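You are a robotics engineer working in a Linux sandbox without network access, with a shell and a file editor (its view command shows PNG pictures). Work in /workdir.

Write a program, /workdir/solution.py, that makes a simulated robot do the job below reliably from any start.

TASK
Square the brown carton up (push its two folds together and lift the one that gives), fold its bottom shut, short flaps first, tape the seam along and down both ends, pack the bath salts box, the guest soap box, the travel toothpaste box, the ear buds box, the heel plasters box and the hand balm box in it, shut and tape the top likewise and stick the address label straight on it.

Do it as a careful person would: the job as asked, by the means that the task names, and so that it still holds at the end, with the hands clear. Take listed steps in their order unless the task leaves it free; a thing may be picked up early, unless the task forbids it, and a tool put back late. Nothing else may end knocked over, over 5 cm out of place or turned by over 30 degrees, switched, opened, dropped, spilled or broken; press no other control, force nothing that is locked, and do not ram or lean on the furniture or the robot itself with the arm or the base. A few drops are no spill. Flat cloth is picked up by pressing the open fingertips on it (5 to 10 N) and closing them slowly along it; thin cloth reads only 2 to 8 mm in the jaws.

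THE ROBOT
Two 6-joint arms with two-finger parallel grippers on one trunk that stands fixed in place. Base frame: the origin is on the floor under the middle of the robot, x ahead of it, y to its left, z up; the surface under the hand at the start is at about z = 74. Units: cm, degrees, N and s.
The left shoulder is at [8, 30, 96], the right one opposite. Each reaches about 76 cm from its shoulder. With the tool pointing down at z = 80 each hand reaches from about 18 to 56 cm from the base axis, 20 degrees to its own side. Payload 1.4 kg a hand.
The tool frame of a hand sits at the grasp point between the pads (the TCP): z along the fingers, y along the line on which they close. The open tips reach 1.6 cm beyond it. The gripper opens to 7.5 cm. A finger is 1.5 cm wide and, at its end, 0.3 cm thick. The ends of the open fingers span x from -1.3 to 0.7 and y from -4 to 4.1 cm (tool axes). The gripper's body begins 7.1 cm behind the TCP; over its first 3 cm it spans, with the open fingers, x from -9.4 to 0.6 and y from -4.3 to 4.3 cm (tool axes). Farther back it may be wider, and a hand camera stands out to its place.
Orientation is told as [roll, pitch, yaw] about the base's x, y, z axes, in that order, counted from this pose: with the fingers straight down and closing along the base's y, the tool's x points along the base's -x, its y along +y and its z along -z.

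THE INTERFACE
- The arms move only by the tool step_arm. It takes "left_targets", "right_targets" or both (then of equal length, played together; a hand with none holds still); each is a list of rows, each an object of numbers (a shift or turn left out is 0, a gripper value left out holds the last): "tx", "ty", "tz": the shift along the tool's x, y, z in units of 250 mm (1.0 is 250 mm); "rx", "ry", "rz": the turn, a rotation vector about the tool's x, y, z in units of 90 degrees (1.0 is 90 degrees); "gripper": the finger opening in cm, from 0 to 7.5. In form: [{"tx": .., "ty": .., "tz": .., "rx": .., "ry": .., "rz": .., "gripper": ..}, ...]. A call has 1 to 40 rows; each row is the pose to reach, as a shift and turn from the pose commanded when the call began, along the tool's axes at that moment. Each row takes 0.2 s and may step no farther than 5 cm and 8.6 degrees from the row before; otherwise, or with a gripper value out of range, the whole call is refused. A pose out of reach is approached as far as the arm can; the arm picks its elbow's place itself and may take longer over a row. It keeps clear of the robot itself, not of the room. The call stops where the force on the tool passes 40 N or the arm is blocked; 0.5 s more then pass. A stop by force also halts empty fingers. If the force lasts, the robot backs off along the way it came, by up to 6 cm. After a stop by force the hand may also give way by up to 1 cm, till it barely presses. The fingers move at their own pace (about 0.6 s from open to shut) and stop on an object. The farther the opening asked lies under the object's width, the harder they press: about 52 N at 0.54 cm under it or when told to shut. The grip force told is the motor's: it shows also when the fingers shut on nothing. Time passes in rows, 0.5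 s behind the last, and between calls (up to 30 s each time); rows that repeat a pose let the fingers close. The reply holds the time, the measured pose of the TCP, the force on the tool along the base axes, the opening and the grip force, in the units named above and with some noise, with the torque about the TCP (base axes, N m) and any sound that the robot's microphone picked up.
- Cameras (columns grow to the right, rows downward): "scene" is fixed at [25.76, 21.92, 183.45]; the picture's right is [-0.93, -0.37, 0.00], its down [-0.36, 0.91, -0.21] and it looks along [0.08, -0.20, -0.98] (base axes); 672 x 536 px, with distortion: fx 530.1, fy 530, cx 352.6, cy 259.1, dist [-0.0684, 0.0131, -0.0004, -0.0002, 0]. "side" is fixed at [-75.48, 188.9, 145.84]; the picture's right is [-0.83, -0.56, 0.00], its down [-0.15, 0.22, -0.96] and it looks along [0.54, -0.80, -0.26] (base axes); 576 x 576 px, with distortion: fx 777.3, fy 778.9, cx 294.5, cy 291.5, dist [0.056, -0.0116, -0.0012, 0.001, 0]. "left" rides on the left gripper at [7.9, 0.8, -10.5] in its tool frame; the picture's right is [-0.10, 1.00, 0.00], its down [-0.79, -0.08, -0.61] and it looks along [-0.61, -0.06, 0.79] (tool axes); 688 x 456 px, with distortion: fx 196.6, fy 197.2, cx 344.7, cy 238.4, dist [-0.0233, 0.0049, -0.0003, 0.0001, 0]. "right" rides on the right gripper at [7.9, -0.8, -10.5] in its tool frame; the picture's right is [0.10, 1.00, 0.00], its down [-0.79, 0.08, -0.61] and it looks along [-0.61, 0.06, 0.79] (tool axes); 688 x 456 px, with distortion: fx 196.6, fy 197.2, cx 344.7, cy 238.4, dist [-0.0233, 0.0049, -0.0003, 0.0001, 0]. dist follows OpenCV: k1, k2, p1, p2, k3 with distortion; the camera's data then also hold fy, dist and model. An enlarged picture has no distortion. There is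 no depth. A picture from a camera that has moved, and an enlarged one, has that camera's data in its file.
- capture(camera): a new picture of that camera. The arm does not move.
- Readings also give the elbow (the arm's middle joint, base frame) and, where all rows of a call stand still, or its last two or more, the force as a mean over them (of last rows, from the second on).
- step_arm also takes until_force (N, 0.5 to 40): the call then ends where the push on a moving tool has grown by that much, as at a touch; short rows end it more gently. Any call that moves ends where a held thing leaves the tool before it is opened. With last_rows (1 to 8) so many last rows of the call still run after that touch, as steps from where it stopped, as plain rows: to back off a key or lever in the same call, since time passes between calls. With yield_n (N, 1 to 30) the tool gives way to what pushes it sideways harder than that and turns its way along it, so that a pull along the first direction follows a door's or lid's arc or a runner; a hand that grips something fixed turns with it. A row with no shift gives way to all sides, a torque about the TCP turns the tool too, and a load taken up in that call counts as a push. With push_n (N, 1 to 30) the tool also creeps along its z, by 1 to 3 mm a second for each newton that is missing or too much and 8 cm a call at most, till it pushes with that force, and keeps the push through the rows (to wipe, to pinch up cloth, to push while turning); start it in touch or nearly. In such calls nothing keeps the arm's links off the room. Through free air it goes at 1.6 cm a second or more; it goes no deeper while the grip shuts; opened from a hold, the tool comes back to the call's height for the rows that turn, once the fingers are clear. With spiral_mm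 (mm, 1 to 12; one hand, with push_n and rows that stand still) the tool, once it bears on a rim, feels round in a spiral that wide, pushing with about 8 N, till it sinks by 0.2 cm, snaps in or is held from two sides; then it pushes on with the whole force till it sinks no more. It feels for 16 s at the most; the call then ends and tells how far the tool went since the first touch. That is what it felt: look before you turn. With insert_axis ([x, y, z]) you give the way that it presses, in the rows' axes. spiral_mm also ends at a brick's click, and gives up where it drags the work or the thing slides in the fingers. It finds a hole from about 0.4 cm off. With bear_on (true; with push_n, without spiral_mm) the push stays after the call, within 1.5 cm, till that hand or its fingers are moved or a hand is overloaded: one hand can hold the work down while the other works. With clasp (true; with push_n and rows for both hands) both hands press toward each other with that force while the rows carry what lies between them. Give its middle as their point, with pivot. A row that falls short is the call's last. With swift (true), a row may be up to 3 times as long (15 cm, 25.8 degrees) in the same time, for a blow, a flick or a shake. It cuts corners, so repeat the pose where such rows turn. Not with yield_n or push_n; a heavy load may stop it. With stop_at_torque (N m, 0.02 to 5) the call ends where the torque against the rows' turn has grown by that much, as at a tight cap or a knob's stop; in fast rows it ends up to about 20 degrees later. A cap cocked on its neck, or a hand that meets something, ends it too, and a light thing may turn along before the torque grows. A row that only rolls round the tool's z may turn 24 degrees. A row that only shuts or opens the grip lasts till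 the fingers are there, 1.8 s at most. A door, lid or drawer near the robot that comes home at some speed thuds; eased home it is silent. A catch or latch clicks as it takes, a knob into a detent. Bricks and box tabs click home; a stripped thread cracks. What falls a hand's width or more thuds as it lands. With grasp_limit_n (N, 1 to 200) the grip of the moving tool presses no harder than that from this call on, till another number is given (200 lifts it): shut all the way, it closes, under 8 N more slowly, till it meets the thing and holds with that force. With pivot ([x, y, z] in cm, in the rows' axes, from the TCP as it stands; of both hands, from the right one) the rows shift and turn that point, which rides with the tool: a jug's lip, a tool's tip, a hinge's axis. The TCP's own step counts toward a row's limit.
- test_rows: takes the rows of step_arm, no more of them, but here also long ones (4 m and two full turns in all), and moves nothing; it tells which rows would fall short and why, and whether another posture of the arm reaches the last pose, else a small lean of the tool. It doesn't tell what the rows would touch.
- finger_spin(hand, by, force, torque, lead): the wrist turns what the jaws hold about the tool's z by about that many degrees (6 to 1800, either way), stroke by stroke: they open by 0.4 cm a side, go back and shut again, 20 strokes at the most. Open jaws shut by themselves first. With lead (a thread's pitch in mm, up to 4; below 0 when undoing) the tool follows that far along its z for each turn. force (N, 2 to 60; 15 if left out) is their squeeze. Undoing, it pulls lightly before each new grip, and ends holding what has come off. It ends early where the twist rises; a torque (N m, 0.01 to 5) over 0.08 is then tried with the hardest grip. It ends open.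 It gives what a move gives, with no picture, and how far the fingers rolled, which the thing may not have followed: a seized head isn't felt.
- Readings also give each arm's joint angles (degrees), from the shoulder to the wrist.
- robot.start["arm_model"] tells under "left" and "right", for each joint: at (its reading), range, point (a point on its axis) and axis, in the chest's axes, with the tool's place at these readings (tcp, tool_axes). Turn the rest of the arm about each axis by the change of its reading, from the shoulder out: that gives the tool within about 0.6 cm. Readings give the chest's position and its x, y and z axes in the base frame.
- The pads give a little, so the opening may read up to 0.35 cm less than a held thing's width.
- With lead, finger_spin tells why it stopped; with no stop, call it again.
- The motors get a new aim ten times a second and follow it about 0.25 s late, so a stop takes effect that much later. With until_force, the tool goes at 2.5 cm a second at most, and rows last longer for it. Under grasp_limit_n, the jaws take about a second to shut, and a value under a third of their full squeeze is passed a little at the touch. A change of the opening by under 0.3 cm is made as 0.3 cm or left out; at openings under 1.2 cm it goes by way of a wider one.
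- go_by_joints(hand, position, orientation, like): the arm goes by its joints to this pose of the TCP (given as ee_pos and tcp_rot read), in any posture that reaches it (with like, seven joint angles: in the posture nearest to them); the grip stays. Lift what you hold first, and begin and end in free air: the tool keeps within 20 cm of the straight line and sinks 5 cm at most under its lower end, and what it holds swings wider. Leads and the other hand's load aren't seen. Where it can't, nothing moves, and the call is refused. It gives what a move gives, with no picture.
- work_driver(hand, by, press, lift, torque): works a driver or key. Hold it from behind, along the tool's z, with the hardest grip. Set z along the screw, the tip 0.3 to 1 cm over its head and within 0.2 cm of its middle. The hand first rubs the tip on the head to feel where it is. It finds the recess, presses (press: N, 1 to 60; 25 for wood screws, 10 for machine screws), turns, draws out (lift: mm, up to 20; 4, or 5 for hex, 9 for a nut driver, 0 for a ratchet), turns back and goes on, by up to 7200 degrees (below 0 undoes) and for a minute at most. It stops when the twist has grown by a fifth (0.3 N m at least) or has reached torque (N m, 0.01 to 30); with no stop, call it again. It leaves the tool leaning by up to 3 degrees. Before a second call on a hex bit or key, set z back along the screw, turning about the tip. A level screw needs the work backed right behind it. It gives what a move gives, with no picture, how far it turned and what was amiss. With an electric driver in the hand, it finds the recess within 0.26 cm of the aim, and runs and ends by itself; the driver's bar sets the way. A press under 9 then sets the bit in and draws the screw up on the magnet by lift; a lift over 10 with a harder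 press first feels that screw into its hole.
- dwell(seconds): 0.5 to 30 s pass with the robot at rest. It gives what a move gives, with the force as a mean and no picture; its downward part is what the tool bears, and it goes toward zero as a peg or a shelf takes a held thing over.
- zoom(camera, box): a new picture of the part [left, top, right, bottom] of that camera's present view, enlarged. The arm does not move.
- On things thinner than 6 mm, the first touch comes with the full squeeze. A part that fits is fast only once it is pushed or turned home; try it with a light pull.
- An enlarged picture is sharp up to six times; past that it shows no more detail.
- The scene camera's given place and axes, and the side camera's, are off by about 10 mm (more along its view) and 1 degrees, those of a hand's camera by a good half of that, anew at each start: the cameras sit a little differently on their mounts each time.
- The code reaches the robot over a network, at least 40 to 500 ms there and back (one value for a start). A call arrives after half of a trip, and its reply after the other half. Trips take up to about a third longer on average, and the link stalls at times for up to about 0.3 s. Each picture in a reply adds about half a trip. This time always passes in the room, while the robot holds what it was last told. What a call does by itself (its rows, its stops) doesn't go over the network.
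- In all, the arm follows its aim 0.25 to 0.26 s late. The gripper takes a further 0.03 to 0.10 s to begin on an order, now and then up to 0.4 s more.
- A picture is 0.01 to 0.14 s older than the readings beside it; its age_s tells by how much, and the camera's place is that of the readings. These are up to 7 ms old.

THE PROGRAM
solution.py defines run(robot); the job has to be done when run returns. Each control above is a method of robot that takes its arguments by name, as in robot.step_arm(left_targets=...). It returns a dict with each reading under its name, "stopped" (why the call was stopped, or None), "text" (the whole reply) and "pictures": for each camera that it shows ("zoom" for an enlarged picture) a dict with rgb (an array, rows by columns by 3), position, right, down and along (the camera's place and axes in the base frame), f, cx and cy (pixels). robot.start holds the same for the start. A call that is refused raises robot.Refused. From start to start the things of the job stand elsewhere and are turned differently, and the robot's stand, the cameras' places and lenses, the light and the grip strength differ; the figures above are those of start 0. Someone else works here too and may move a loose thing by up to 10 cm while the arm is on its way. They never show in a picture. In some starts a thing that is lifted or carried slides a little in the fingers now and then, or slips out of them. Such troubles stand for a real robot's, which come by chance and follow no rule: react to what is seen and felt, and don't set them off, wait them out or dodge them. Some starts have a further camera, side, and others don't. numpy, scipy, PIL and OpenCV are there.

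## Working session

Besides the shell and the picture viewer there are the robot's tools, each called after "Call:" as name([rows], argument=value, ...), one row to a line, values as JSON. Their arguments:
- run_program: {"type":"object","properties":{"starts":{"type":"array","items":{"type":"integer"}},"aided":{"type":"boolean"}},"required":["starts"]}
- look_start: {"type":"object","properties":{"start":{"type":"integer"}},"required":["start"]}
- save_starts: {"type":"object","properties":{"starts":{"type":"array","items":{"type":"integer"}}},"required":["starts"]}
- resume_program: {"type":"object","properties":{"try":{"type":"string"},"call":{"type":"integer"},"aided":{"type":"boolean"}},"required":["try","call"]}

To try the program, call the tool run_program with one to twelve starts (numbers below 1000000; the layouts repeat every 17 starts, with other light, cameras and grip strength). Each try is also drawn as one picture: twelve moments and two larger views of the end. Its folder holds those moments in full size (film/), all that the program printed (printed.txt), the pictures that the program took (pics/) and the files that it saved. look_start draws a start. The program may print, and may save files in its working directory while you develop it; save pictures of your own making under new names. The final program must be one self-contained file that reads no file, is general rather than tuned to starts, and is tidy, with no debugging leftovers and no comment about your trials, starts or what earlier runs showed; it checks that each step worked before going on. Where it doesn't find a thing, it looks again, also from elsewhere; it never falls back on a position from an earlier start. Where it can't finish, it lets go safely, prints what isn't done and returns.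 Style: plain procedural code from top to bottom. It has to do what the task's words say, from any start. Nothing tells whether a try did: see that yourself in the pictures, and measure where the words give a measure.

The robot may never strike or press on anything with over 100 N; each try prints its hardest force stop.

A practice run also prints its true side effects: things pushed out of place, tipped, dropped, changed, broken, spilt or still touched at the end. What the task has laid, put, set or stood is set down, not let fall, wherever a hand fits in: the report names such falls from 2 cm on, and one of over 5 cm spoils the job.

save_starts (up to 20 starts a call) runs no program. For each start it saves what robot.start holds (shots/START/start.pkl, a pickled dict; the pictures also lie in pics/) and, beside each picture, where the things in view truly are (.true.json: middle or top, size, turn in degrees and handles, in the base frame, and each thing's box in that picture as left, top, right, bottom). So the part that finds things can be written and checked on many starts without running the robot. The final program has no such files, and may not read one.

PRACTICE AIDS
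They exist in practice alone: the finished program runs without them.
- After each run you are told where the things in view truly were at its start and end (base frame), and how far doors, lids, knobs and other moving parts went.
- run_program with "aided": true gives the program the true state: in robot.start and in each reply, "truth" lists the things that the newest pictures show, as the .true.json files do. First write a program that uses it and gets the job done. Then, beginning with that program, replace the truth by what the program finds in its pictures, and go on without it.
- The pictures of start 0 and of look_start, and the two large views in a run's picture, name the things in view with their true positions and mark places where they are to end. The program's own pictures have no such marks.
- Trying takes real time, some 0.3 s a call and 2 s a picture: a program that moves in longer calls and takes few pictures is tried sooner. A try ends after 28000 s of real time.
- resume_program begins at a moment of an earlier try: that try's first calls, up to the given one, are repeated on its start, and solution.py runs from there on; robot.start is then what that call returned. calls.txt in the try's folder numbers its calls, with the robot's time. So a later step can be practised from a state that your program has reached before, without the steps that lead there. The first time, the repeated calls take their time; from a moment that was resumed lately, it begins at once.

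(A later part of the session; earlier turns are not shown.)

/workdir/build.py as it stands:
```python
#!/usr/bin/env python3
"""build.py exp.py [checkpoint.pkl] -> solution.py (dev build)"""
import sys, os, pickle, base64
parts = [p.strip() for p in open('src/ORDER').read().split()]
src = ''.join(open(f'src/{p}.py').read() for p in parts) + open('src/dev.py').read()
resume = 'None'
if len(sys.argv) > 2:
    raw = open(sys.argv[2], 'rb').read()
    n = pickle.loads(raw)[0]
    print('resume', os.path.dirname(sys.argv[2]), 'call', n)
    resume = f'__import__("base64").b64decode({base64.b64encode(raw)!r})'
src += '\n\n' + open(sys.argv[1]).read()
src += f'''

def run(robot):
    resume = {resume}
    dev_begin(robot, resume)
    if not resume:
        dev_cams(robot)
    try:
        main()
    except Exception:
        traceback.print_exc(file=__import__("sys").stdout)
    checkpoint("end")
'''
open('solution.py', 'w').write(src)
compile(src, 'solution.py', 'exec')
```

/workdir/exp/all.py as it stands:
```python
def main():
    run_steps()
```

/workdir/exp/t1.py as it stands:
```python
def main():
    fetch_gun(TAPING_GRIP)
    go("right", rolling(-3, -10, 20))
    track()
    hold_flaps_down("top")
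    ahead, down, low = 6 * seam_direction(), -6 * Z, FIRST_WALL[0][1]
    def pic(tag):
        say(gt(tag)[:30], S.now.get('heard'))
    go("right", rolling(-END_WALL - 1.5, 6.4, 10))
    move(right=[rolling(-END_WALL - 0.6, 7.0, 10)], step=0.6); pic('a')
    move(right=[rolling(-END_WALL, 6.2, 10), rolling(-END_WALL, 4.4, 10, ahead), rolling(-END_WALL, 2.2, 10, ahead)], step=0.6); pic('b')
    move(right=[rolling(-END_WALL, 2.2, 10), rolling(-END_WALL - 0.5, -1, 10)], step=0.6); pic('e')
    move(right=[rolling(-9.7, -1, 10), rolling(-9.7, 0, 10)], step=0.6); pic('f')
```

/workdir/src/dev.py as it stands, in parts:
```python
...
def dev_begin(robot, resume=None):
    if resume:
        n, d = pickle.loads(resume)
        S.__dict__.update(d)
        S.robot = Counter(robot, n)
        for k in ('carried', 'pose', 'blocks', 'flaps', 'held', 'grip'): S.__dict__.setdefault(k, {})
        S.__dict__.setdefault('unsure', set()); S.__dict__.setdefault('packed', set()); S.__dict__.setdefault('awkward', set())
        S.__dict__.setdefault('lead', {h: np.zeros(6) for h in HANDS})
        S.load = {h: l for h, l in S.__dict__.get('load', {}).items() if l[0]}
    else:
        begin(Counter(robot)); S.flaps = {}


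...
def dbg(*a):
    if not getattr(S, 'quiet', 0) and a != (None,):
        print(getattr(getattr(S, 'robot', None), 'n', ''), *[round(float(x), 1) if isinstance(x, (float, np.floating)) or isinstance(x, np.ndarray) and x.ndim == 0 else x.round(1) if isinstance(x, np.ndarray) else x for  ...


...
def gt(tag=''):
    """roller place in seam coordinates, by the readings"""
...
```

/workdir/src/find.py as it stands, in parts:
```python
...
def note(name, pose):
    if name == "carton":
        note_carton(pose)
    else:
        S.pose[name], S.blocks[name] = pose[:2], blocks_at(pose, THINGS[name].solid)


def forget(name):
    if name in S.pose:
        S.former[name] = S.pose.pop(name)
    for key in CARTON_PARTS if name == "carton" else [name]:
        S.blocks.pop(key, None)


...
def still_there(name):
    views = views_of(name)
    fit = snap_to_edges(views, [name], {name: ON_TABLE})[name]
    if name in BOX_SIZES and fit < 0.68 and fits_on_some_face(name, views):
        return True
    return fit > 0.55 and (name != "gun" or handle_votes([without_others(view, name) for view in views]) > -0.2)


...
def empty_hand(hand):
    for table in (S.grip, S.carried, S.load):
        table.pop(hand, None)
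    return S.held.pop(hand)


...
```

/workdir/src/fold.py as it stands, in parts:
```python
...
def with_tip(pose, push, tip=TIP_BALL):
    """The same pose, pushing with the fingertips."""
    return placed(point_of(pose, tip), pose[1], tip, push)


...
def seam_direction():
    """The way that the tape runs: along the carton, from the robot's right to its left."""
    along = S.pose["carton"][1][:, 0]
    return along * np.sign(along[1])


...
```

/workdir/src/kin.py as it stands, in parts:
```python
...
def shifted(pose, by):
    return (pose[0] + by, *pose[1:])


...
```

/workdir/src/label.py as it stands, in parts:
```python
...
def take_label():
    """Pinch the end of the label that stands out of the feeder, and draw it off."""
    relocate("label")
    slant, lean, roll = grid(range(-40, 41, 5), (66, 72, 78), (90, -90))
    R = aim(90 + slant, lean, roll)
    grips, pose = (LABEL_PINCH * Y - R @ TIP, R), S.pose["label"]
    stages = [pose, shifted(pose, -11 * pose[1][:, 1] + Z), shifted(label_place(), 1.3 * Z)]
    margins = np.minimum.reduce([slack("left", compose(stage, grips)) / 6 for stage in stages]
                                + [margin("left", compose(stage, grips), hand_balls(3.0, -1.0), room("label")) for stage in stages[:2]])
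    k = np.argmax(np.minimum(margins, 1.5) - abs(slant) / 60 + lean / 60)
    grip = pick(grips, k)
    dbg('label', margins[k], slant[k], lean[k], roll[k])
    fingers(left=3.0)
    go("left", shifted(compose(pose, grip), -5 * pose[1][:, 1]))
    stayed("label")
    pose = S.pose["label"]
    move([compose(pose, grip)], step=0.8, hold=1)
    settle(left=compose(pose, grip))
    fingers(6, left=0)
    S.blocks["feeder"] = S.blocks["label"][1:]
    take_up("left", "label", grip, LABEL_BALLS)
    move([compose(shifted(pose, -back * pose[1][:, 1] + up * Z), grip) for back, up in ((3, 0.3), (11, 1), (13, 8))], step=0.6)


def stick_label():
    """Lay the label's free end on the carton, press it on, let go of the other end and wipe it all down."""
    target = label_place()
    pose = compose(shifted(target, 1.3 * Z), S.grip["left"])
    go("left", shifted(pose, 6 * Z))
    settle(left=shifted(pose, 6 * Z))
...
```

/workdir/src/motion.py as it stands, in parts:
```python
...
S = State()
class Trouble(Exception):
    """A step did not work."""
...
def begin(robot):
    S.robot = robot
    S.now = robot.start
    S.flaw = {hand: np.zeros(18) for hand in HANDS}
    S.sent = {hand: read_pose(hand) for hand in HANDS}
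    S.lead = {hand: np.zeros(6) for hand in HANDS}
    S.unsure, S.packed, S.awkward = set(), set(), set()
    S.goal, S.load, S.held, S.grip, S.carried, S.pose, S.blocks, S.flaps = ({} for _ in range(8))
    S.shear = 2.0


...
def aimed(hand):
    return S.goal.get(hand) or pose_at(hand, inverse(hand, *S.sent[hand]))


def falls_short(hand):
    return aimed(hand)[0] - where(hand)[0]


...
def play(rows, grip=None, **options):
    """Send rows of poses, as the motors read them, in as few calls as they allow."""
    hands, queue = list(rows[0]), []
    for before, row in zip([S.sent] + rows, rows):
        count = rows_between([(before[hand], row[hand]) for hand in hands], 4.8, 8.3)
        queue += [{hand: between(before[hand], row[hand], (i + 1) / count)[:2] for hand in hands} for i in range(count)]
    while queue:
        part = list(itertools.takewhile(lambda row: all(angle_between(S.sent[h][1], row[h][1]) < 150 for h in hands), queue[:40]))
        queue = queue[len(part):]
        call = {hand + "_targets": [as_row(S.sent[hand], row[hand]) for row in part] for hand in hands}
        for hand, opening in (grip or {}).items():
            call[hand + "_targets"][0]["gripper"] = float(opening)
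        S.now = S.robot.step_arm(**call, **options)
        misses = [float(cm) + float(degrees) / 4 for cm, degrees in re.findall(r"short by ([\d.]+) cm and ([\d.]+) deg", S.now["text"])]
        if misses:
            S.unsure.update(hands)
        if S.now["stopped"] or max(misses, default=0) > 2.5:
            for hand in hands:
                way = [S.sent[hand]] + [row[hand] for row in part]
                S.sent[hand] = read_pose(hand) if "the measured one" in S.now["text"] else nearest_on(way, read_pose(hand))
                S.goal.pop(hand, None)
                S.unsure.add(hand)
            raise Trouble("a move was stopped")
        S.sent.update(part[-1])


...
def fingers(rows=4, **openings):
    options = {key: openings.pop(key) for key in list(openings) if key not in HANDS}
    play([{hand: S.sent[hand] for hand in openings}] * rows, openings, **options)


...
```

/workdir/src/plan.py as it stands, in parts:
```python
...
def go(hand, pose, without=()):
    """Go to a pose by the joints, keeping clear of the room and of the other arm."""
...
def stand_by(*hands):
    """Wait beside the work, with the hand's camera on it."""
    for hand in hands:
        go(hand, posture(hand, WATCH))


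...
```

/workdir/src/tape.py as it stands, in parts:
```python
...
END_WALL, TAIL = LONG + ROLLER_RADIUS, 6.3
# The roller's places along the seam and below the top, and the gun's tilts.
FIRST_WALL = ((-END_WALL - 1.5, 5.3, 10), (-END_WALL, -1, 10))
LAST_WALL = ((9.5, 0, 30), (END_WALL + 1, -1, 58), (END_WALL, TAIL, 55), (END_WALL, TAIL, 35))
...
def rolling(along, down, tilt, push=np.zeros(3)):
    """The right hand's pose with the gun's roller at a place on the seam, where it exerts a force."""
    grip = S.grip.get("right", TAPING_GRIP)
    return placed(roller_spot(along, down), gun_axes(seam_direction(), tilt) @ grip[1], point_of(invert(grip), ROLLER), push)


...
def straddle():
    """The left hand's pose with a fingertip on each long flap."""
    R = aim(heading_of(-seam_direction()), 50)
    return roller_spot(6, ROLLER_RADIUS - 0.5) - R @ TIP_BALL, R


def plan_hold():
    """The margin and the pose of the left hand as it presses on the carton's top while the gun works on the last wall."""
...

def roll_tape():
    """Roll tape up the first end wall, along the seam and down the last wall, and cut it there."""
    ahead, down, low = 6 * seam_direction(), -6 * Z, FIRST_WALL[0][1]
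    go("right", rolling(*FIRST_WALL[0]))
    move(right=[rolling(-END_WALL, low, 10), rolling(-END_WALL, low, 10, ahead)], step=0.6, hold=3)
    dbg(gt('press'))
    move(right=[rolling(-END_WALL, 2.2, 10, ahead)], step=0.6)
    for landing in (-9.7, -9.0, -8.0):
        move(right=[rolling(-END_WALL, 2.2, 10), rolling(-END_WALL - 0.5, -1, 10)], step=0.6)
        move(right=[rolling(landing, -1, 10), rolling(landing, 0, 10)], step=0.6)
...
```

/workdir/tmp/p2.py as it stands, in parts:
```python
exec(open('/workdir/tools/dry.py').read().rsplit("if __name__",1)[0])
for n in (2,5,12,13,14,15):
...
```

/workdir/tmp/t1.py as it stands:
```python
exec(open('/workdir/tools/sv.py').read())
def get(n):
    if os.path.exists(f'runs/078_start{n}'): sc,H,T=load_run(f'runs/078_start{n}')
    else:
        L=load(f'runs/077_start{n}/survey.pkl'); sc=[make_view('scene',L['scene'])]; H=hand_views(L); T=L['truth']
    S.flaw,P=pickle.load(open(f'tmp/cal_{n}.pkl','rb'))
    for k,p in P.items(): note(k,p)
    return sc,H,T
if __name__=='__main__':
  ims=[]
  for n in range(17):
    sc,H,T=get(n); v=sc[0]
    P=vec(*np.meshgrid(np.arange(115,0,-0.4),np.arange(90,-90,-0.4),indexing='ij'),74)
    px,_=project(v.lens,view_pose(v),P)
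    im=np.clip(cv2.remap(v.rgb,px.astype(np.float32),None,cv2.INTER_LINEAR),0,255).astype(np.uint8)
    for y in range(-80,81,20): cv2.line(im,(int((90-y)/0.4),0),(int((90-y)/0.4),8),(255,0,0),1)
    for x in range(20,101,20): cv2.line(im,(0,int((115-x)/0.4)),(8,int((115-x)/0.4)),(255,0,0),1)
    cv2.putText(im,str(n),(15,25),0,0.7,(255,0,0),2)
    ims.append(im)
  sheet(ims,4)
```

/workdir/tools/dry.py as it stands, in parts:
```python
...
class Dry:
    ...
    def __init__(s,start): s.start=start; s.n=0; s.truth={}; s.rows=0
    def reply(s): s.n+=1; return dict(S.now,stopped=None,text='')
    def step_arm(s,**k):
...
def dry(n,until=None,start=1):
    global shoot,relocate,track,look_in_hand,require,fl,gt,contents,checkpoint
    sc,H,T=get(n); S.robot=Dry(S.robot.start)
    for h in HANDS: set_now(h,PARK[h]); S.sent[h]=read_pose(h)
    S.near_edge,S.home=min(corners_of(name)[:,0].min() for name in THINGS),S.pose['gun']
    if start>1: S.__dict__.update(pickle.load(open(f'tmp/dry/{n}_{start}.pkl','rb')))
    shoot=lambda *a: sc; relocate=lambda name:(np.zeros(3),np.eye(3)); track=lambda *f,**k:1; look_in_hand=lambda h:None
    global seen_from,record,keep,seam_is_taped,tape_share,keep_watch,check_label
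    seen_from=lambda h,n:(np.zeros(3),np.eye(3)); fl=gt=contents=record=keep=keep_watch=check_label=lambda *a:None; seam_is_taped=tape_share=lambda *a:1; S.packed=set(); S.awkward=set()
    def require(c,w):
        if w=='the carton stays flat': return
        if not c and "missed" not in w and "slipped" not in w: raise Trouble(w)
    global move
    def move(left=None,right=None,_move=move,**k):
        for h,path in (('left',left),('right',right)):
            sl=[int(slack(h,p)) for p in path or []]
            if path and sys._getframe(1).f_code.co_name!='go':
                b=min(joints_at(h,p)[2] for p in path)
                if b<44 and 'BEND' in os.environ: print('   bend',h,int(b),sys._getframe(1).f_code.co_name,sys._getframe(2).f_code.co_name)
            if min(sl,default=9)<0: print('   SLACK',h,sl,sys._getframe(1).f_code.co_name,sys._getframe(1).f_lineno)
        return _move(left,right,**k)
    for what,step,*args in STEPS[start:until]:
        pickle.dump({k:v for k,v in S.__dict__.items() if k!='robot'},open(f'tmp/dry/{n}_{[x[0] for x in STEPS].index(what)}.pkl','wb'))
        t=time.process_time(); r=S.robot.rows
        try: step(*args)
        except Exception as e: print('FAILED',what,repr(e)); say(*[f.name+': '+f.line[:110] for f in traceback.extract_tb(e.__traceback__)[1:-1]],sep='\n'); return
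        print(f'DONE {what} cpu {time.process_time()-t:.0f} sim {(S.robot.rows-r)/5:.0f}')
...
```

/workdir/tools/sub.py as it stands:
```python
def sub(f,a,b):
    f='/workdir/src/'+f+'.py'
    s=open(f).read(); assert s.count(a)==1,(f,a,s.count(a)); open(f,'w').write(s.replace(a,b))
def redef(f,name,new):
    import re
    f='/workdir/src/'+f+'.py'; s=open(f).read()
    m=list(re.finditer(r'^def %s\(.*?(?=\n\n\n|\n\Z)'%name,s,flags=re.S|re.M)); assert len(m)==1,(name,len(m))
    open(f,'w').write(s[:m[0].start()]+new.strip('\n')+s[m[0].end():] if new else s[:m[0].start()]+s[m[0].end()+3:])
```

```bash
cd /workdir; export OMP_NUM_THREADS=1 OPENBLAS_NUM_THREADS=1; cat > tmp/e.py <<'E'
exec(open('/workdir/tools/sub.py').read())
sub('motion','''    S.shear = 2.0
''','''    S.shear, S.sounds = 2.0, []
''')
sub('motion','''    hands, queue = list(rows[0]), []
''','''    hands, queue, S.sounds = list(rows[0]), [], []
''')
sub('motion','''        misses = [float''','''        S.sounds += re.findall(r"\\w+", S.now.get("heard") or "")
        misses = [float''')
sub('tape','FIRST_WALL = ((-END_WALL - 1.5, 5.3, 10)','FIRST_WALL = ((-END_WALL - 1.5, 6.0, 10)')
redef('tape','roll_tape','''def start_strip():
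    """Roll tape up the first end wall, harder if it is not heard to stick, and over the edge.

    The roller must be rising when it takes hold, or the strip tears off again."""
    go("right", rolling(*FIRST_WALL[0]))
    for push in (7, 9, 11):
        ahead = push * seam_direction()
        move(right=[rolling(-END_WALL - 0.8, 5.0, 10), rolling(-END_WALL - 0.6, 7.0, 10)], step=0.6)
        move(right=[rolling(-END_WALL, 6.6, 10), rolling(-END_WALL, 5.4, 10, ahead), rolling(-END_WALL, 3.9, 10, ahead)], step=0.6)
        dbg(gt('press'))
        if S.sounds[-1:] == ["rip"]:
            break
    move(right=[rolling(-END_WALL, 2.2, 10, ahead)], step=0.6)
    for landing in (-9.7, -9.0, -8.0):
        move(right=[rolling(-END_WALL, 2.2, 10), rolling(-END_WALL - 0.5, -1, 10)], step=0.6)
        move(right=[rolling(landing, -1, 10), rolling(landing, 0, 10)], step=0.6)
        move(right=[rolling(landing + 2.5, 0, 10, -6 * Z)], step=0.6)
        dbg(gt('on top'))
        if falls_short("right")[2] < 0.9:
            break


def roll_along_seam():
    """The left hand gives way to the roller, and then holds the carton down beside the seam."""
    move(right=[rolling(1, 0, 10, -6 * Z)], step=0.6)
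    move([straddle(), shifted(straddle(), 3 * Z + 2 * seam_direction())], step=1.0)
    fingers(left=0)
    stand_by("left")
    move(right=[rolling(9.5, 0, 30, -6 * Z)], step=0.6)
    least, holding = plan_hold()
    dbg('hold', least)
    go("left", shifted(holding, 3 * Z))
    move([holding, with_tip(holding, -22 * Z)], step=0.8)


def end_strip():
    """Roll the tape down the last wall and tilt the blade into it till it is heard to part."""
    back = -6 * seam_direction()
    move(right=[rolling(9.5, 0, 30), rolling(10, -1, 35), rolling(END_WALL + 1, -1, 58), rolling(END_WALL + 1, 2.4, 58), rolling(END_WALL, 2.4, 58)], step=0.7)
    move(right=[rolling(END_WALL, 2.4, 58, back)] * 2 + [rolling(END_WALL, TAIL, 55, back)], step=0.5, hold=1)
    dbg(gt('down'))
    for tilts in ((48, 41, 34, 27), (21,), (15,)):
        move(right=[rolling(END_WALL, TAIL, tilt, back) for tilt in np.repeat(tilts, 2)], step=0.5)
        dbg(gt('cut'))
        if "snap" in S.sounds:
            break
    move(right=[rolling(END_WALL + 1, TAIL, 27), rolling(END_WALL + 4, 5, 27), rolling(END_WALL + 2, -8, 20)], step=1.0)
    move([aimed("left")[:2], shifted(aimed("left")[:2], 4 * Z)])
''')
sub('tape','''    roll_tape()
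''','''    start_strip()
    roll_along_seam()
    end_strip()
''')
sub('label','''(11, 1), (13, 8))], step=0.6)
''','''(11, 1), (13, 8))], step=0.6)
    note("label", pose)
    if still_there("label"):
        empty_hand("left")
        del S.blocks["feeder"]
        raise Trouble("the label stayed on the feeder")
    forget("label")
''')
sub('dev',"S.__dict__.setdefault('unsure', set());","S.sounds = []; S.__dict__.setdefault('unsure', set());")
E
python3 tmp/e.py; grep -n "def with_tip" -A4 src/*.py; python3 - <<'E'
import re
s=open('/workdir/tools/dry.py').read()
s=s.replace("return dict(S.now,stopped=None,text='')","return dict(S.now,stopped=None,text='',heard='snap, rip')").replace("global seen_from,","global still_there,seen_from,").replace("    seen_from=lambda","    still_there=lambda n:False; seen_from=lambda")
open('/workdir/tools/dry.py','w').write(s)
E
python3 tools/dry.py 2 2>&1 | grep  "FAILED\|SLACK\|DONE put\|Error"; python3 build.py exp/all.py
```

```text
src/fold.py:12:def with_tip(pose, push, tip=TIP_BALL):
src/fold.py-13-    """The same pose, pushing with the fingertips."""
src/fold.py-14-    return placed(point_of(pose, tip), pose[1], tip, push)
src/fold.py-15-
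src/fold.py-16-
DONE put the tape gun back cpu 0 sim 32
```

Call:
run_program(starts=[17,19,20,21,22,23,24,25,26,27,28,31], aided=true)

```text
start 17: the program ran to its end; ended at 3263 s after 1141 calls; force stops 1, the hardest at 40 N; side effects: parcel label is still touched; picture: runs/110_start17/film.png
truly, at the start (base frame, cm): brown carton middle [39.8, 4.5, 74.2], turned -59.0 degrees; bath salts box middle [43.3, 26.3, 76.0], turned -60.0 degrees; brown carton inside top [36.0, 2.2, 81.8], turned -59.0 degrees; guest soap box middle [31.6, 27.5, 75.5], turned -6.0 degrees; travel toothpaste box middle [60.0, 16.1, 75.4], turned -26.0 degrees; ear buds box middle [63.2, 4.4, 75.9], turned 141.0 degrees; heel plasters box middle [38.9, 44.4, 75.2], turned 6.0 degrees; hand balm box middle [27.3, -25.2, 76.0], turned 65.0 degrees; address label middle [63.1, 33.4, 81.5], turned -91.0 degrees; brown carton left bottom flap middle [30.7, 3.1, 74.8], turned to 0.0 degrees (shut 90.0, open 0.0); brown carton front bottom flap middle [32.2, -0.1, 74.2], turned to 0.0 degrees (shut 90.0, open 0.0); brown carton left wall middle [38.0, 7.5, 74.8], turned to 2.0 degrees (shut 90.0, open 0.0); brown carton back bottom flap middle [40.0, -12.9, 75.1], turned to 0.0 degrees (shut 90.0, open 0.0); brown carton left top flap middle [45.3, 11.9, 74.8], turned to 0.0 degrees (shut 90.0, open 0.0); brown carton back wall middle [47.6, -8.3, 75.1], turned to 178.0 degrees (shut 90.0, open 0.0); brown carton front top flap middle [47.4, 9.1, 74.2], turned to 0.0 degrees (shut 90.0, open 0.0)
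truly, at the end (base frame, cm): brown carton middle [57.9, -6.8, 79.2], turned -38.0 degrees; bath salts box middle [54.5, -10.0, 76.6], turned -35.0 degrees; guest soap box middle [57.1, -19.6, 76.2], turned -36.0 degrees; travel toothpaste box middle [47.9, -13.0, 76.2], turned 144.0 degrees; ear buds box middle [54.8, -10.9, 80.4], turned -126.0 degrees; heel plasters box middle [61.1, -14.8, 75.9], turned -35.0 degrees; hand balm box middle [50.7, -16.9, 79.2], turned -36.0 degrees; address label middle [39.0, 31.6, 94.3], turned 137.0 degrees; brown carton back wall middle [49.1, -19.4, 79.2], turned to 92.4 degrees (shut 90.0, open 0.0); brown carton back top flap middle [51.4, -16.4, 84.3], turned to 90.1 degrees (shut 90.0, open 0.0); red tape gun middle [43.0, -54.8, 76.9], turned 39.0 degrees; brown carton right top flap middle [59.3, -17.7, 83.9], turned to 89.8 degrees (shut 90.0, open 0.0); brown carton left top flap middle [47.8, -8.5, 83.9], turned to 89.8 degrees (shut 90.0, open 0.0); brown carton back bottom flap middle [51.4, -16.4, 74.2], turned to 90.0 degrees (shut 90.0, open 0.0); brown carton front top flap middle [55.6, -9.9, 84.3], turned to 90.1 degrees (shut 90.0, open 0.0); brown carton right wall middle [62.4, -19.9, 79.2], turned to 87.6 degrees (shut 90.0, open 0.0)
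truly, parts that move: brown carton left bottom flap turns from 90 (shut) to 0 (open) degrees: 0 at the start, -0.6 to 150.7 on the way, 89.7 at the end; brown carton front bottom flap turns from 90 (shut) to 0 (open) degrees: 0 at the start, -1.3 to 90.4 on the way, 90 at the end; brown carton left wall turns from 90 (shut) to 0 (open) degrees: 2 at the start, 2 to 132.4 on the way, 87.6 at the end; brown carton back bottom flap turns from 90 (shut) to 0 (open) degrees: 0 at the start, -12.4 to 90.3 on the way, 90 at the end; brown carton left top flap turns from 90 (shut) to 0 (open) degrees: 0 at the start, 0 to 146.3 on the way, 89.8 at the end; brown carton back wall turns from 90 (shut) to 0 (open) degrees: 178 at the start, 47.6 to 178 on the way, 92.4 at the end; brown carton front top flap turns from 90 (shut) to 0 (open) degrees: 0 at the start, -1.6 to 90.3 on the way, 90.1 at the end; brown carton back top flap turns from 90 (shut) to 0 (open) degrees: 0 at the start, -3.9 to 90.3 on the way, 90.1 at the end
929 stick the label on Trouble: a move was stopped
982 stick the label on Trouble: the label is nowhere to be seen
1032 stick the label on Trouble: the label is nowhere to be seen
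1082 stick the label on Trouble: the label is nowhere to be seen
1132 stick the label on Trouble: the label is nowhere to be seen
GAVE UP stick the label on

start 19: the program ran to its end; ended at 2803 s after 1075 calls; force stops 0; side effects: none; picture: runs/110_start19/film.png
truly, at the start (base frame, cm): bath salts box middle [39.9, 29.5, 76.0], turned -13.0 degrees; brown carton inside top [44.8, -9.1, 81.8], turned -91.0 degrees; guest soap box middle [36.9, 13.5, 75.5], turned 115.0 degrees; travel toothpaste box middle [67.2, 0.0, 75.4], turned -96.0 degrees; ear buds box middle [66.8, -37.4, 75.9], turned 73.0 degrees; heel plasters box middle [55.6, 15.0, 75.2], turned -94.0 degrees; hand balm box middle [42.9, -38.8, 76.0], turned 71.0 degrees; address label middle [64.7, 18.4, 81.5], turned -80.0 degrees; brown carton back bottom flap middle [40.1, -24.0, 75.1], turned to 0.0 degrees (shut 90.0, open 0.0); brown carton front bottom flap middle [40.3, -9.1, 74.2], turned to 0.0 degrees (shut 90.0, open 0.0); brown carton left bottom flap middle [40.8, -5.6, 74.8], turned to 0.0 degrees (shut 90.0, open 0.0); brown carton right bottom flap middle [40.5, -27.6, 74.4], turned to -0.0 degrees (shut 90.0, open 0.0); brown carton back wall middle [49.0, -24.2, 75.1], turned to 178.0 degrees (shut 90.0, open 0.0); brown carton left wall middle [49.3, -5.7, 74.8], turned to 2.0 degrees (shut 90.0, open 0.0); brown carton right wall middle [49.0, -27.7, 74.4], turned to 2.0 degrees (shut 90.0, open 0.0); brown carton back top flap middle [57.9, -24.3, 75.1], turned to 0.0 degrees (shut 90.0, open 0.0)
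truly, at the end (base frame, cm): brown carton middle [52.4, -1.2, 79.2], turned -30.0 degrees; bath salts box middle [49.5, -4.6, 76.6], turned 153.0 degrees; brown carton inside top [48.6, -7.8, 74.8], turned -30.0 degrees; guest soap box middle [53.2, -13.7, 76.2], turned 149.0 degrees; travel toothpaste box middle [43.5, -8.5, 76.2], turned -29.0 degrees; ear buds box middle [49.6, -5.5, 80.4], turned 61.0 degrees; heel plasters box middle [57.0, -8.1, 75.9], turned -27.0 degrees; hand balm box middle [46.5, -11.7, 79.3], turned -31.0 degrees; address label middle [50.5, -4.3, 84.5], turned -119.0 degrees; brown carton back wall middle [45.3, -14.8, 79.2], turned to 92.4 degrees (shut 90.0, open 0.0); brown carton back top flap middle [47.2, -11.5, 84.3], turned to 90.1 degrees (shut 90.0, open 0.0); brown carton right top flap middle [55.2, -11.7, 83.9], turned to 90.0 degrees (shut 90.0, open 0.0); red tape gun middle [49.9, -55.8, 76.9], turned -21.0 degrees; brown carton left top flap middle [42.5, -4.2, 83.9], turned to 90.0 degrees (shut 90.0, open 0.0); brown carton back bottom flap middle [47.2, -11.5, 74.2], turned to 90.0 degrees (shut 90.0, open 0.0); brown carton right wall middle [58.6, -13.5, 79.2], turned to 87.6 degrees (shut 90.0, open 0.0)
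truly, parts that move: brown carton back bottom flap turns from 90 (shut) to 0 (open) degrees: 0 at the start, -10.7 to 90.4 on the way, 90 at the end; brown carton front bottom flap turns from 90 (shut) to 0 (open) degrees: 0 at the start, -0.8 to 90.4 on the way, 90 at the end; brown carton left bottom flap turns from 90 (shut) to 0 (open) degrees: 0 at the start, 0 to 151.4 on the way, 89.7 at the end; brown carton right bottom flap turns from 90 (shut) to 0 (open) degrees: -0 at the start, -0 to 150.5 on the way, 89.7 at the end; brown carton back wall turns from 90 (shut) to 0 (open) degrees: 178 at the start, 45 to 178 on the way, 92.4 at the end; brown carton left wall turns from 90 (shut) to 0 (open) degrees: 2 at the start, 2 to 135 on the way, 87.6 at the end; brown carton right wall turns from 90 (shut) to 0 (open) degrees: 2 at the start, 2 to 135 on the way, 87.6 at the end; brown carton back top flap turns from 90 (shut) to 0 (open) degrees: 0 at the start, -4.1 to 90.3 on the way, 90.1 at the end
440 tape the bottom Trouble: the tape does not run down both ends
582 pack the heel plasters box Trouble: the heel plasters box has moved
ALL DONE

start 20: the program ran to its end; ended at 863 s after 379 calls; force stops 0; side effects: none; picture: runs/110_start20/film.png
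truly, at the start (base frame, cm): brown carton middle [43.6, 1.1, 74.2], turned -86.0 degrees; bath salts box middle [46.0, 23.7, 76.0], turned 5.0 degrees; brown carton inside top [39.2, 0.8, 81.8], turned -86.0 degrees; guest soap box middle [47.3, 33.7, 75.5], turned 4.0 degrees; travel toothpaste box middle [63.1, 9.1, 75.4], turned -94.0 degrees; ear buds box middle [66.1, -11.2, 75.9], turned 135.0 degrees; heel plasters box middle [33.7, 30.7, 75.2], turned 24.0 degrees; hand balm box middle [33.7, -32.5, 76.0], turned 17.0 degrees; address label middle [58.7, 35.6, 81.5], turned -112.0 degrees; brown carton back bottom flap middle [35.7, -14.4, 75.1], turned to 0.0 degrees (shut 90.0, open 0.0); brown carton front bottom flap middle [34.8, 0.6, 74.2], turned to 0.0 degrees (shut 90.0, open 0.0); brown carton back wall middle [44.6, -13.8, 75.1], turned to 178.0 degrees (shut 90.0, open 0.0); brown carton left bottom flap middle [34.9, 4.1, 74.8], turned to 0.0 degrees (shut 90.0, open 0.0); brown carton left wall middle [43.4, 4.6, 74.8], turned to 2.0 degrees (shut 90.0, open 0.0); brown carton back top flap middle [53.5, -13.3, 75.1], turned to 0.0 degrees (shut 90.0, open 0.0); label feeder middle [61.1, 34.6, 77.7], turned -112.0 degrees
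truly, at the end (base frame, cm): brown carton middle [46.2, -13.9, 86.6], turned -27.0 degrees; bath salts box middle [46.0, 23.7, 76.0], turned 5.0 degrees; brown carton inside top [49.7, -7.1, 91.1], turned -27.0 degrees; guest soap box middle [47.3, 33.7, 75.5], turned 4.0 degrees; travel toothpaste box middle [43.3, 43.6, 75.4], turned 19.0 degrees; ear buds box middle [55.3, -40.0, 75.9], turned 168.0 degrees; heel plasters box middle [33.7, 30.7, 75.2], turned 24.0 degrees; hand balm box middle [33.7, -32.5, 76.0], turned 17.0 degrees; address label middle [58.7, 35.6, 81.5], turned -112.0 degrees; brown carton front bottom flap middle [46.2, -13.9, 95.5], turned to -0.1 degrees (shut 90.0, open 0.0); red tape gun middle [43.0, -55.5, 76.9], turned 35.0 degrees; brown carton front top flap middle [46.2, -13.9, 77.8], turned to 0.5 degrees (shut 90.0, open 0.0); label feeder middle [61.1, 34.6, 77.7], turned -112.0 degrees; brown carton right bottom flap middle [56.6, -10.4, 91.2], turned to 91.6 degrees (shut 90.0, open 0.0); brown carton left bottom flap middle [43.3, -4.1, 91.2], turned to 92.0 degrees (shut 90.0, open 0.0); brown carton right wall middle [60.0, -12.2, 86.6], turned to 87.4 degrees (shut 90.0, open 0.0)
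truly, parts that move: brown carton back bottom flap turns from 90 (shut) to 0 (open) degrees: 0 at the start, -11.2 to 0 on the way, -2.5 at the end; brown carton front bottom flap turns from 90 (shut) to 0 (open) degrees: 0 at the start, -1.5 to 0.1 on the way, -0.1 at the end; brown carton back wall turns from 90 (shut) to 0 (open) degrees: 178 at the start, 46.4 to 178 on the way, 92.6 at the end; brown carton left bottom flap turns from 90 (shut) to 0 (open) degrees: 0 at the start, 0 to 150.8 on the way, 92 at the end; brown carton left wall turns from 90 (shut) to 0 (open) degrees: 2 at the start, 2 to 133.6 on the way, 87.4 at the end; brown carton back top flap turns from 90 (shut) to 0 (open) degrees: 0 at the start, 0 to 0.9 on the way, 0.9 at the end; brown carton front top flap turns from 90 (shut) to 0 (open) degrees: 0 at the start, 0 to 0.6 on the way, 0.5 at the end; brown carton left top flap turns from 90 (shut) to 0 (open) degrees: 0 at the start, 0 to 1.3 on the way, 1 at the end
284 fold the long bottom flaps Trouble: the carton has moved
306 fold the long bottom flaps Trouble: the carton has moved
328 fold the long bottom flaps Trouble: the carton has moved
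350 fold the long bottom flaps Trouble: the carton is not to be made out
372 fold the long bottom flaps Trouble: the carton has moved
GAVE UP fold the long bottom flaps

start 21: the program ran to its end; ended at 1472 s after 707 calls; force stops 1, the hardest at 40 N; side effects: parcel back is still touched; picture: runs/110_start21/film.png
truly, at the start (base frame, cm): brown carton middle [41.7, 0.3, 74.2], turned -63.0 degrees; bath salts box middle [36.9, 39.8, 76.0], turned -112.0 degrees; brown carton inside top [37.7, -1.7, 81.8], turned -63.0 degrees; guest soap box middle [38.3, 29.3, 75.5], turned 3.0 degrees; travel toothpaste box middle [63.6, 15.8, 75.4], turned 111.0 degrees; ear buds box middle [60.9, -27.8, 75.9], turned -164.0 degrees; heel plasters box middle [52.5, 19.9, 75.2], turned 0.0 degrees; hand balm box middle [34.5, -29.7, 76.0], turned -136.0 degrees; address label middle [60.7, 33.7, 81.5], turned -106.0 degrees; brown carton front bottom flap middle [33.7, -3.7, 74.2], turned to 0.0 degrees (shut 90.0, open 0.0); brown carton left bottom flap middle [32.5, -0.3, 74.8], turned to 0.0 degrees (shut 90.0, open 0.0); brown carton back bottom flap middle [40.5, -17.1, 75.1], turned to 0.0 degrees (shut 90.0, open 0.0); brown carton left wall middle [40.1, 3.5, 74.8], turned to 2.0 degrees (shut 90.0, open 0.0); brown carton left top flap middle [47.7, 7.3, 74.8], turned to 0.0 degrees (shut 90.0, open 0.0); brown carton right bottom flap middle [42.4, -20.0, 74.4], turned to -0.0 degrees (shut 90.0, open 0.0); brown carton back wall middle [48.4, -13.1, 75.1], turned to 178.0 degrees (shut 90.0, open 0.0)
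truly, at the end (base frame, cm): brown carton middle [30.4, 48.0, 89.1], turned 103.0 degrees; bath salts box middle [37.0, 39.9, 76.0], turned -113.0 degrees; brown carton inside top [21.8, 46.3, 90.8], turned 103.0 degrees; guest soap box middle [38.3, 29.3, 75.5], turned 3.0 degrees; travel toothpaste box middle [51.1, 47.5, 75.4], turned -159.0 degrees; ear buds box middle [55.7, -39.7, 75.9], turned 169.0 degrees; heel plasters box middle [39.7, 55.8, 75.2], turned 37.0 degrees; hand balm box middle [35.9, -39.3, 76.0], turned -18.0 degrees; address label middle [60.7, 33.7, 81.5], turned -106.0 degrees; brown carton right bottom flap middle [19.8, 53.6, 89.8], turned to 88.6 degrees (shut 90.0, open 0.0); brown carton back bottom flap middle [13.4, 45.2, 92.5], turned to 4.2 degrees (shut 90.0, open 0.0); brown carton front bottom flap middle [25.0, 47.7, 95.0], turned to 52.4 degrees (shut 90.0, open 0.0); brown carton right wall middle [20.7, 57.0, 84.8], turned to 87.4 degrees (shut 90.0, open 0.0); brown carton back wall middle [16.3, 44.5, 84.1], turned to 92.6 degrees (shut 90.0, open 0.0); brown carton left bottom flap middle [23.5, 39.6, 92.2], turned to 90.7 degrees (shut 90.0, open 0.0); brown carton right top flap middle [23.8, 56.3, 76.8], turned to 0.7 degrees (shut 90.0, open 0.0)
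truly, parts that move: brown carton front bottom flap turns from 90 (shut) to 0 (open) degrees: 0 at the start, -1.5 to 90.4 on the way, 52.4 at the end; brown carton left bottom flap turns from 90 (shut) to 0 (open) degrees: 0 at the start, 0 to 152.5 on the way, 90.7 at the end; brown carton back bottom flap turns from 90 (shut) to 0 (open) degrees: 0 at the start, -47.4 to 75.8 on the way, 4.2 at the end; brown carton left wall turns from 90 (shut) to 0 (open) degrees: 2 at the start, 2 to 135 on the way, 87.4 at the end; brown carton left top flap turns from 90 (shut) to 0 (open) degrees: 0 at the start, -1.4 to 34.6 on the way, 11.8 at the end; brown carton right bottom flap turns from 90 (shut) to 0 (open) degrees: -0 at the start, -0 to 147.6 on the way, 88.6 at the end; brown carton back wall turns from 90 (shut) to 0 (open) degrees: 178 at the start, 45 to 178 on the way, 92.6 at the end; brown carton right wall turns from 90 (shut) to 0 (open) degrees: 2 at the start, 2 to 135 on the way, 87.4 at the end
209 square the carton up Trouble: a move was stopped
520 tape the bottom Trouble: the carton is not to be made out
535 tape the bottom Trouble: the carton is not to be made out
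558 tape the bottom Trouble: the carton is not to be made out
578 tape the bottom Trouble: the carton is not to be made out
601 tape the bottom Trouble: the carton is not to be made out
621 tape the bottom Trouble: the carton is not to be made out
644 tape the bottom Trouble: the carton is not to be made out
651 tape the bottom Trouble: a place is out of reach
661 tape the bottom Trouble: the carton is not to be made out
687 tape the bottom Trouble: the carton is not to be made out
707 tape the bottom Trouble: the carton is not to be made out
GAVE UP tape the bottom

start 22: the program ran to its end; ended at 3041 s after 1106 calls; force stops 0; side effects: none; picture: runs/110_start22/film.png
truly, at the start (base frame, cm): brown carton middle [50.3, 3.5, 74.2], turned -90.0 degrees; bath salts box middle [52.3, 31.6, 76.0], turned -140.0 degrees; brown carton inside top [45.8, 3.5, 81.8], turned -90.0 degrees; guest soap box middle [43.6, 20.6, 75.5], turned 149.0 degrees; travel toothpaste box middle [70.2, 3.2, 75.4], turned -93.0 degrees; ear buds box middle [60.4, -30.4, 75.9], turned 28.0 degrees; heel plasters box middle [54.5, 46.1, 75.2], turned -149.0 degrees; hand balm box middle [46.7, -31.2, 76.0], turned -75.0 degrees; address label middle [69.8, 25.5, 81.5], turned -74.0 degrees; brown carton back bottom flap middle [41.3, -11.5, 75.1], turned to 0.0 degrees (shut 90.0, open 0.0); brown carton right bottom flap middle [41.7, -15.0, 74.4], turned to -0.0 degrees (shut 90.0, open 0.0); brown carton back wall middle [50.2, -11.5, 75.1], turned to 178.0 degrees (shut 90.0, open 0.0); brown carton front bottom flap middle [41.4, 3.5, 74.2], turned to 0.0 degrees (shut 90.0, open 0.0); brown carton left bottom flap middle [41.8, 7.0, 74.8], turned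 to 0.0 degrees (shut 90.0, open 0.0); brown carton left wall middle [50.3, 7.0, 74.8], turned to 2.0 degrees (shut 90.0, open 0.0); brown carton back top flap middle [59.1, -11.5, 75.1], turned to 0.0 degrees (shut 90.0, open 0.0)
truly, at the end (base frame, cm): brown carton middle [52.5, -1.4, 79.2], turned -27.0 degrees; bath salts box middle [49.3, -5.1, 76.6], turned -25.0 degrees; brown carton inside top [48.9, -8.2, 74.8], turned -27.0 degrees; guest soap box middle [53.6, -14.0, 76.2], turned 152.0 degrees; travel toothpaste box middle [43.5, -9.5, 76.2], turned 154.0 degrees; ear buds box middle [50.0, -6.2, 80.4], turned 62.0 degrees; heel plasters box middle [57.0, -8.4, 75.9], turned 151.0 degrees; hand balm box middle [46.7, -12.5, 79.3], turned 152.0 degrees; address label middle [50.9, -4.9, 84.6], turned -117.0 degrees; brown carton back wall middle [45.8, -15.3, 79.2], turned to 91.9 degrees (shut 90.0, open 0.0); red tape gun middle [46.5, -54.2, 76.9], turned 42.0 degrees; brown carton back top flap middle [47.6, -11.9, 84.3], turned to 90.3 degrees (shut 90.0, open 0.0); brown carton right top flap middle [55.6, -11.8, 83.9], turned to 90.0 degrees (shut 90.0, open 0.0); brown carton left top flap middle [42.7, -4.9, 83.9], turned to 90.0 degrees (shut 90.0, open 0.0); brown carton back bottom flap middle [47.6, -11.9, 74.2], turned to 90.0 degrees (shut 90.0, open 0.0); brown carton front top flap middle [50.7, -4.8, 84.3], turned to 90.3 degrees (shut 90.0, open 0.0)
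truly, parts that move: brown carton back bottom flap turns from 90 (shut) to 0 (open) degrees: 0 at the start, -11.5 to 90.4 on the way, 90 at the end; brown carton right bottom flap turns from 90 (shut) to 0 (open) degrees: -0 at the start, -0 to 150.4 on the way, 89.7 at the end; brown carton back wall turns from 90 (shut) to 0 (open) degrees: 178 at the start, 45 to 178 on the way, 91.9 at the end; brown carton front bottom flap turns from 90 (shut) to 0 (open) degrees: 0 at the start, -0.7 to 90.4 on the way, 90 at the end; brown carton left bottom flap turns from 90 (shut) to 0 (open) degrees: 0 at the start, 0 to 150.7 on the way, 89.7 at the end; brown carton left wall turns from 90 (shut) to 0 (open) degrees: 2 at the start, 2 to 135 on the way, 88.1 at the end; brown carton back top flap turns from 90 (shut) to 0 (open) degrees: 0 at the start, -2.5 to 90.3 on the way, 90.3 at the end; brown carton left top flap turns from 90 (shut) to 0 (open) degrees: 0 at the start, 0 to 131.1 on the way, 90 at the end
996 put the tape gun back Trouble: a place is out of reach
1020 put the tape gun back Trouble: a place is out of reach
1044 put the tape gun back Trouble: a place is out of reach
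1068 put the tape gun back Trouble: a place is out of reach
1092 put the tape gun back Trouble: a place is out of reach
GAVE UP put the tape gun back

start 23: the program ran to its end; ended at 2439 s after 973 calls; force stops 0; side effects: none; picture: runs/110_start23/film.png
truly, at the start (base frame, cm): brown carton middle [50.0, -4.4, 74.2], turned -92.0 degrees; bath salts box middle [39.8, 28.4, 76.0], turned 125.0 degrees; brown carton inside top [45.6, -4.2, 81.8], turned -92.0 degrees; guest soap box middle [41.3, 15.3, 75.5], turned 130.0 degrees; travel toothpaste box middle [68.9, 14.8, 75.4], turned 177.0 degrees; ear buds box middle [71.3, -19.7, 75.9], turned 28.0 degrees; heel plasters box middle [56.3, 19.3, 75.2], turned -32.0 degrees; hand balm box middle [47.2, -37.6, 76.0], turned 87.0 degrees; address label middle [67.0, 29.2, 81.5], turned -86.0 degrees; brown carton back bottom flap middle [40.6, -19.0, 75.1], turned to 0.0 degrees (shut 90.0, open 0.0); brown carton right bottom flap middle [40.9, -22.6, 74.4], turned to -0.0 degrees (shut 90.0, open 0.0); brown carton front bottom flap middle [41.2, -4.1, 74.2], turned to 0.0 degrees (shut 90.0, open 0.0); brown carton left bottom flap middle [41.7, -0.6, 74.8], turned to 0.0 degrees (shut 90.0, open 0.0); brown carton back wall middle [49.5, -19.4, 75.1], turned to 178.0 degrees (shut 90.0, open 0.0); brown carton left wall middle [50.2, -0.9, 74.8], turned to 2.0 degrees (shut 90.0, open 0.0); brown carton back top flap middle [58.4, -19.7, 75.1], turned to 0.0 degrees (shut 90.0, open 0.0)
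truly, at the end (base frame, cm): brown carton middle [52.3, -0.9, 79.2], turned -27.0 degrees; bath salts box middle [49.5, -4.8, 76.6], turned -25.0 degrees; brown carton inside top [48.8, -7.7, 74.8], turned -27.0 degrees; guest soap box middle [53.4, -13.2, 76.2], turned 154.0 degrees; travel toothpaste box middle [43.6, -8.9, 76.2], turned -26.0 degrees; ear buds box middle [49.8, -5.4, 80.4], turned 65.0 degrees; heel plasters box middle [57.0, -7.9, 75.9], turned -25.0 degrees; hand balm box middle [46.5, -11.9, 79.3], turned 154.0 degrees; address label middle [50.4, -4.0, 84.5], turned -117.0 degrees; brown carton back wall middle [45.9, -14.8, 79.2], turned to 92.4 degrees (shut 90.0, open 0.0); brown carton back top flap middle [47.6, -11.4, 84.3], turned to 90.2 degrees (shut 90.0, open 0.0); red tape gun middle [52.1, -49.8, 76.9], turned -4.0 degrees; brown carton right top flap middle [55.6, -11.4, 83.9], turned to 90.0 degrees (shut 90.0, open 0.0); brown carton left top flap middle [42.6, -4.4, 83.9], turned to 90.0 degrees (shut 90.0, open 0.0); brown carton back bottom flap middle [47.6, -11.4, 74.2], turned to 90.0 degrees (shut 90.0, open 0.0); brown carton front top flap middle [50.6, -4.3, 84.3], turned to 90.3 degrees (shut 90.0, open 0.0)
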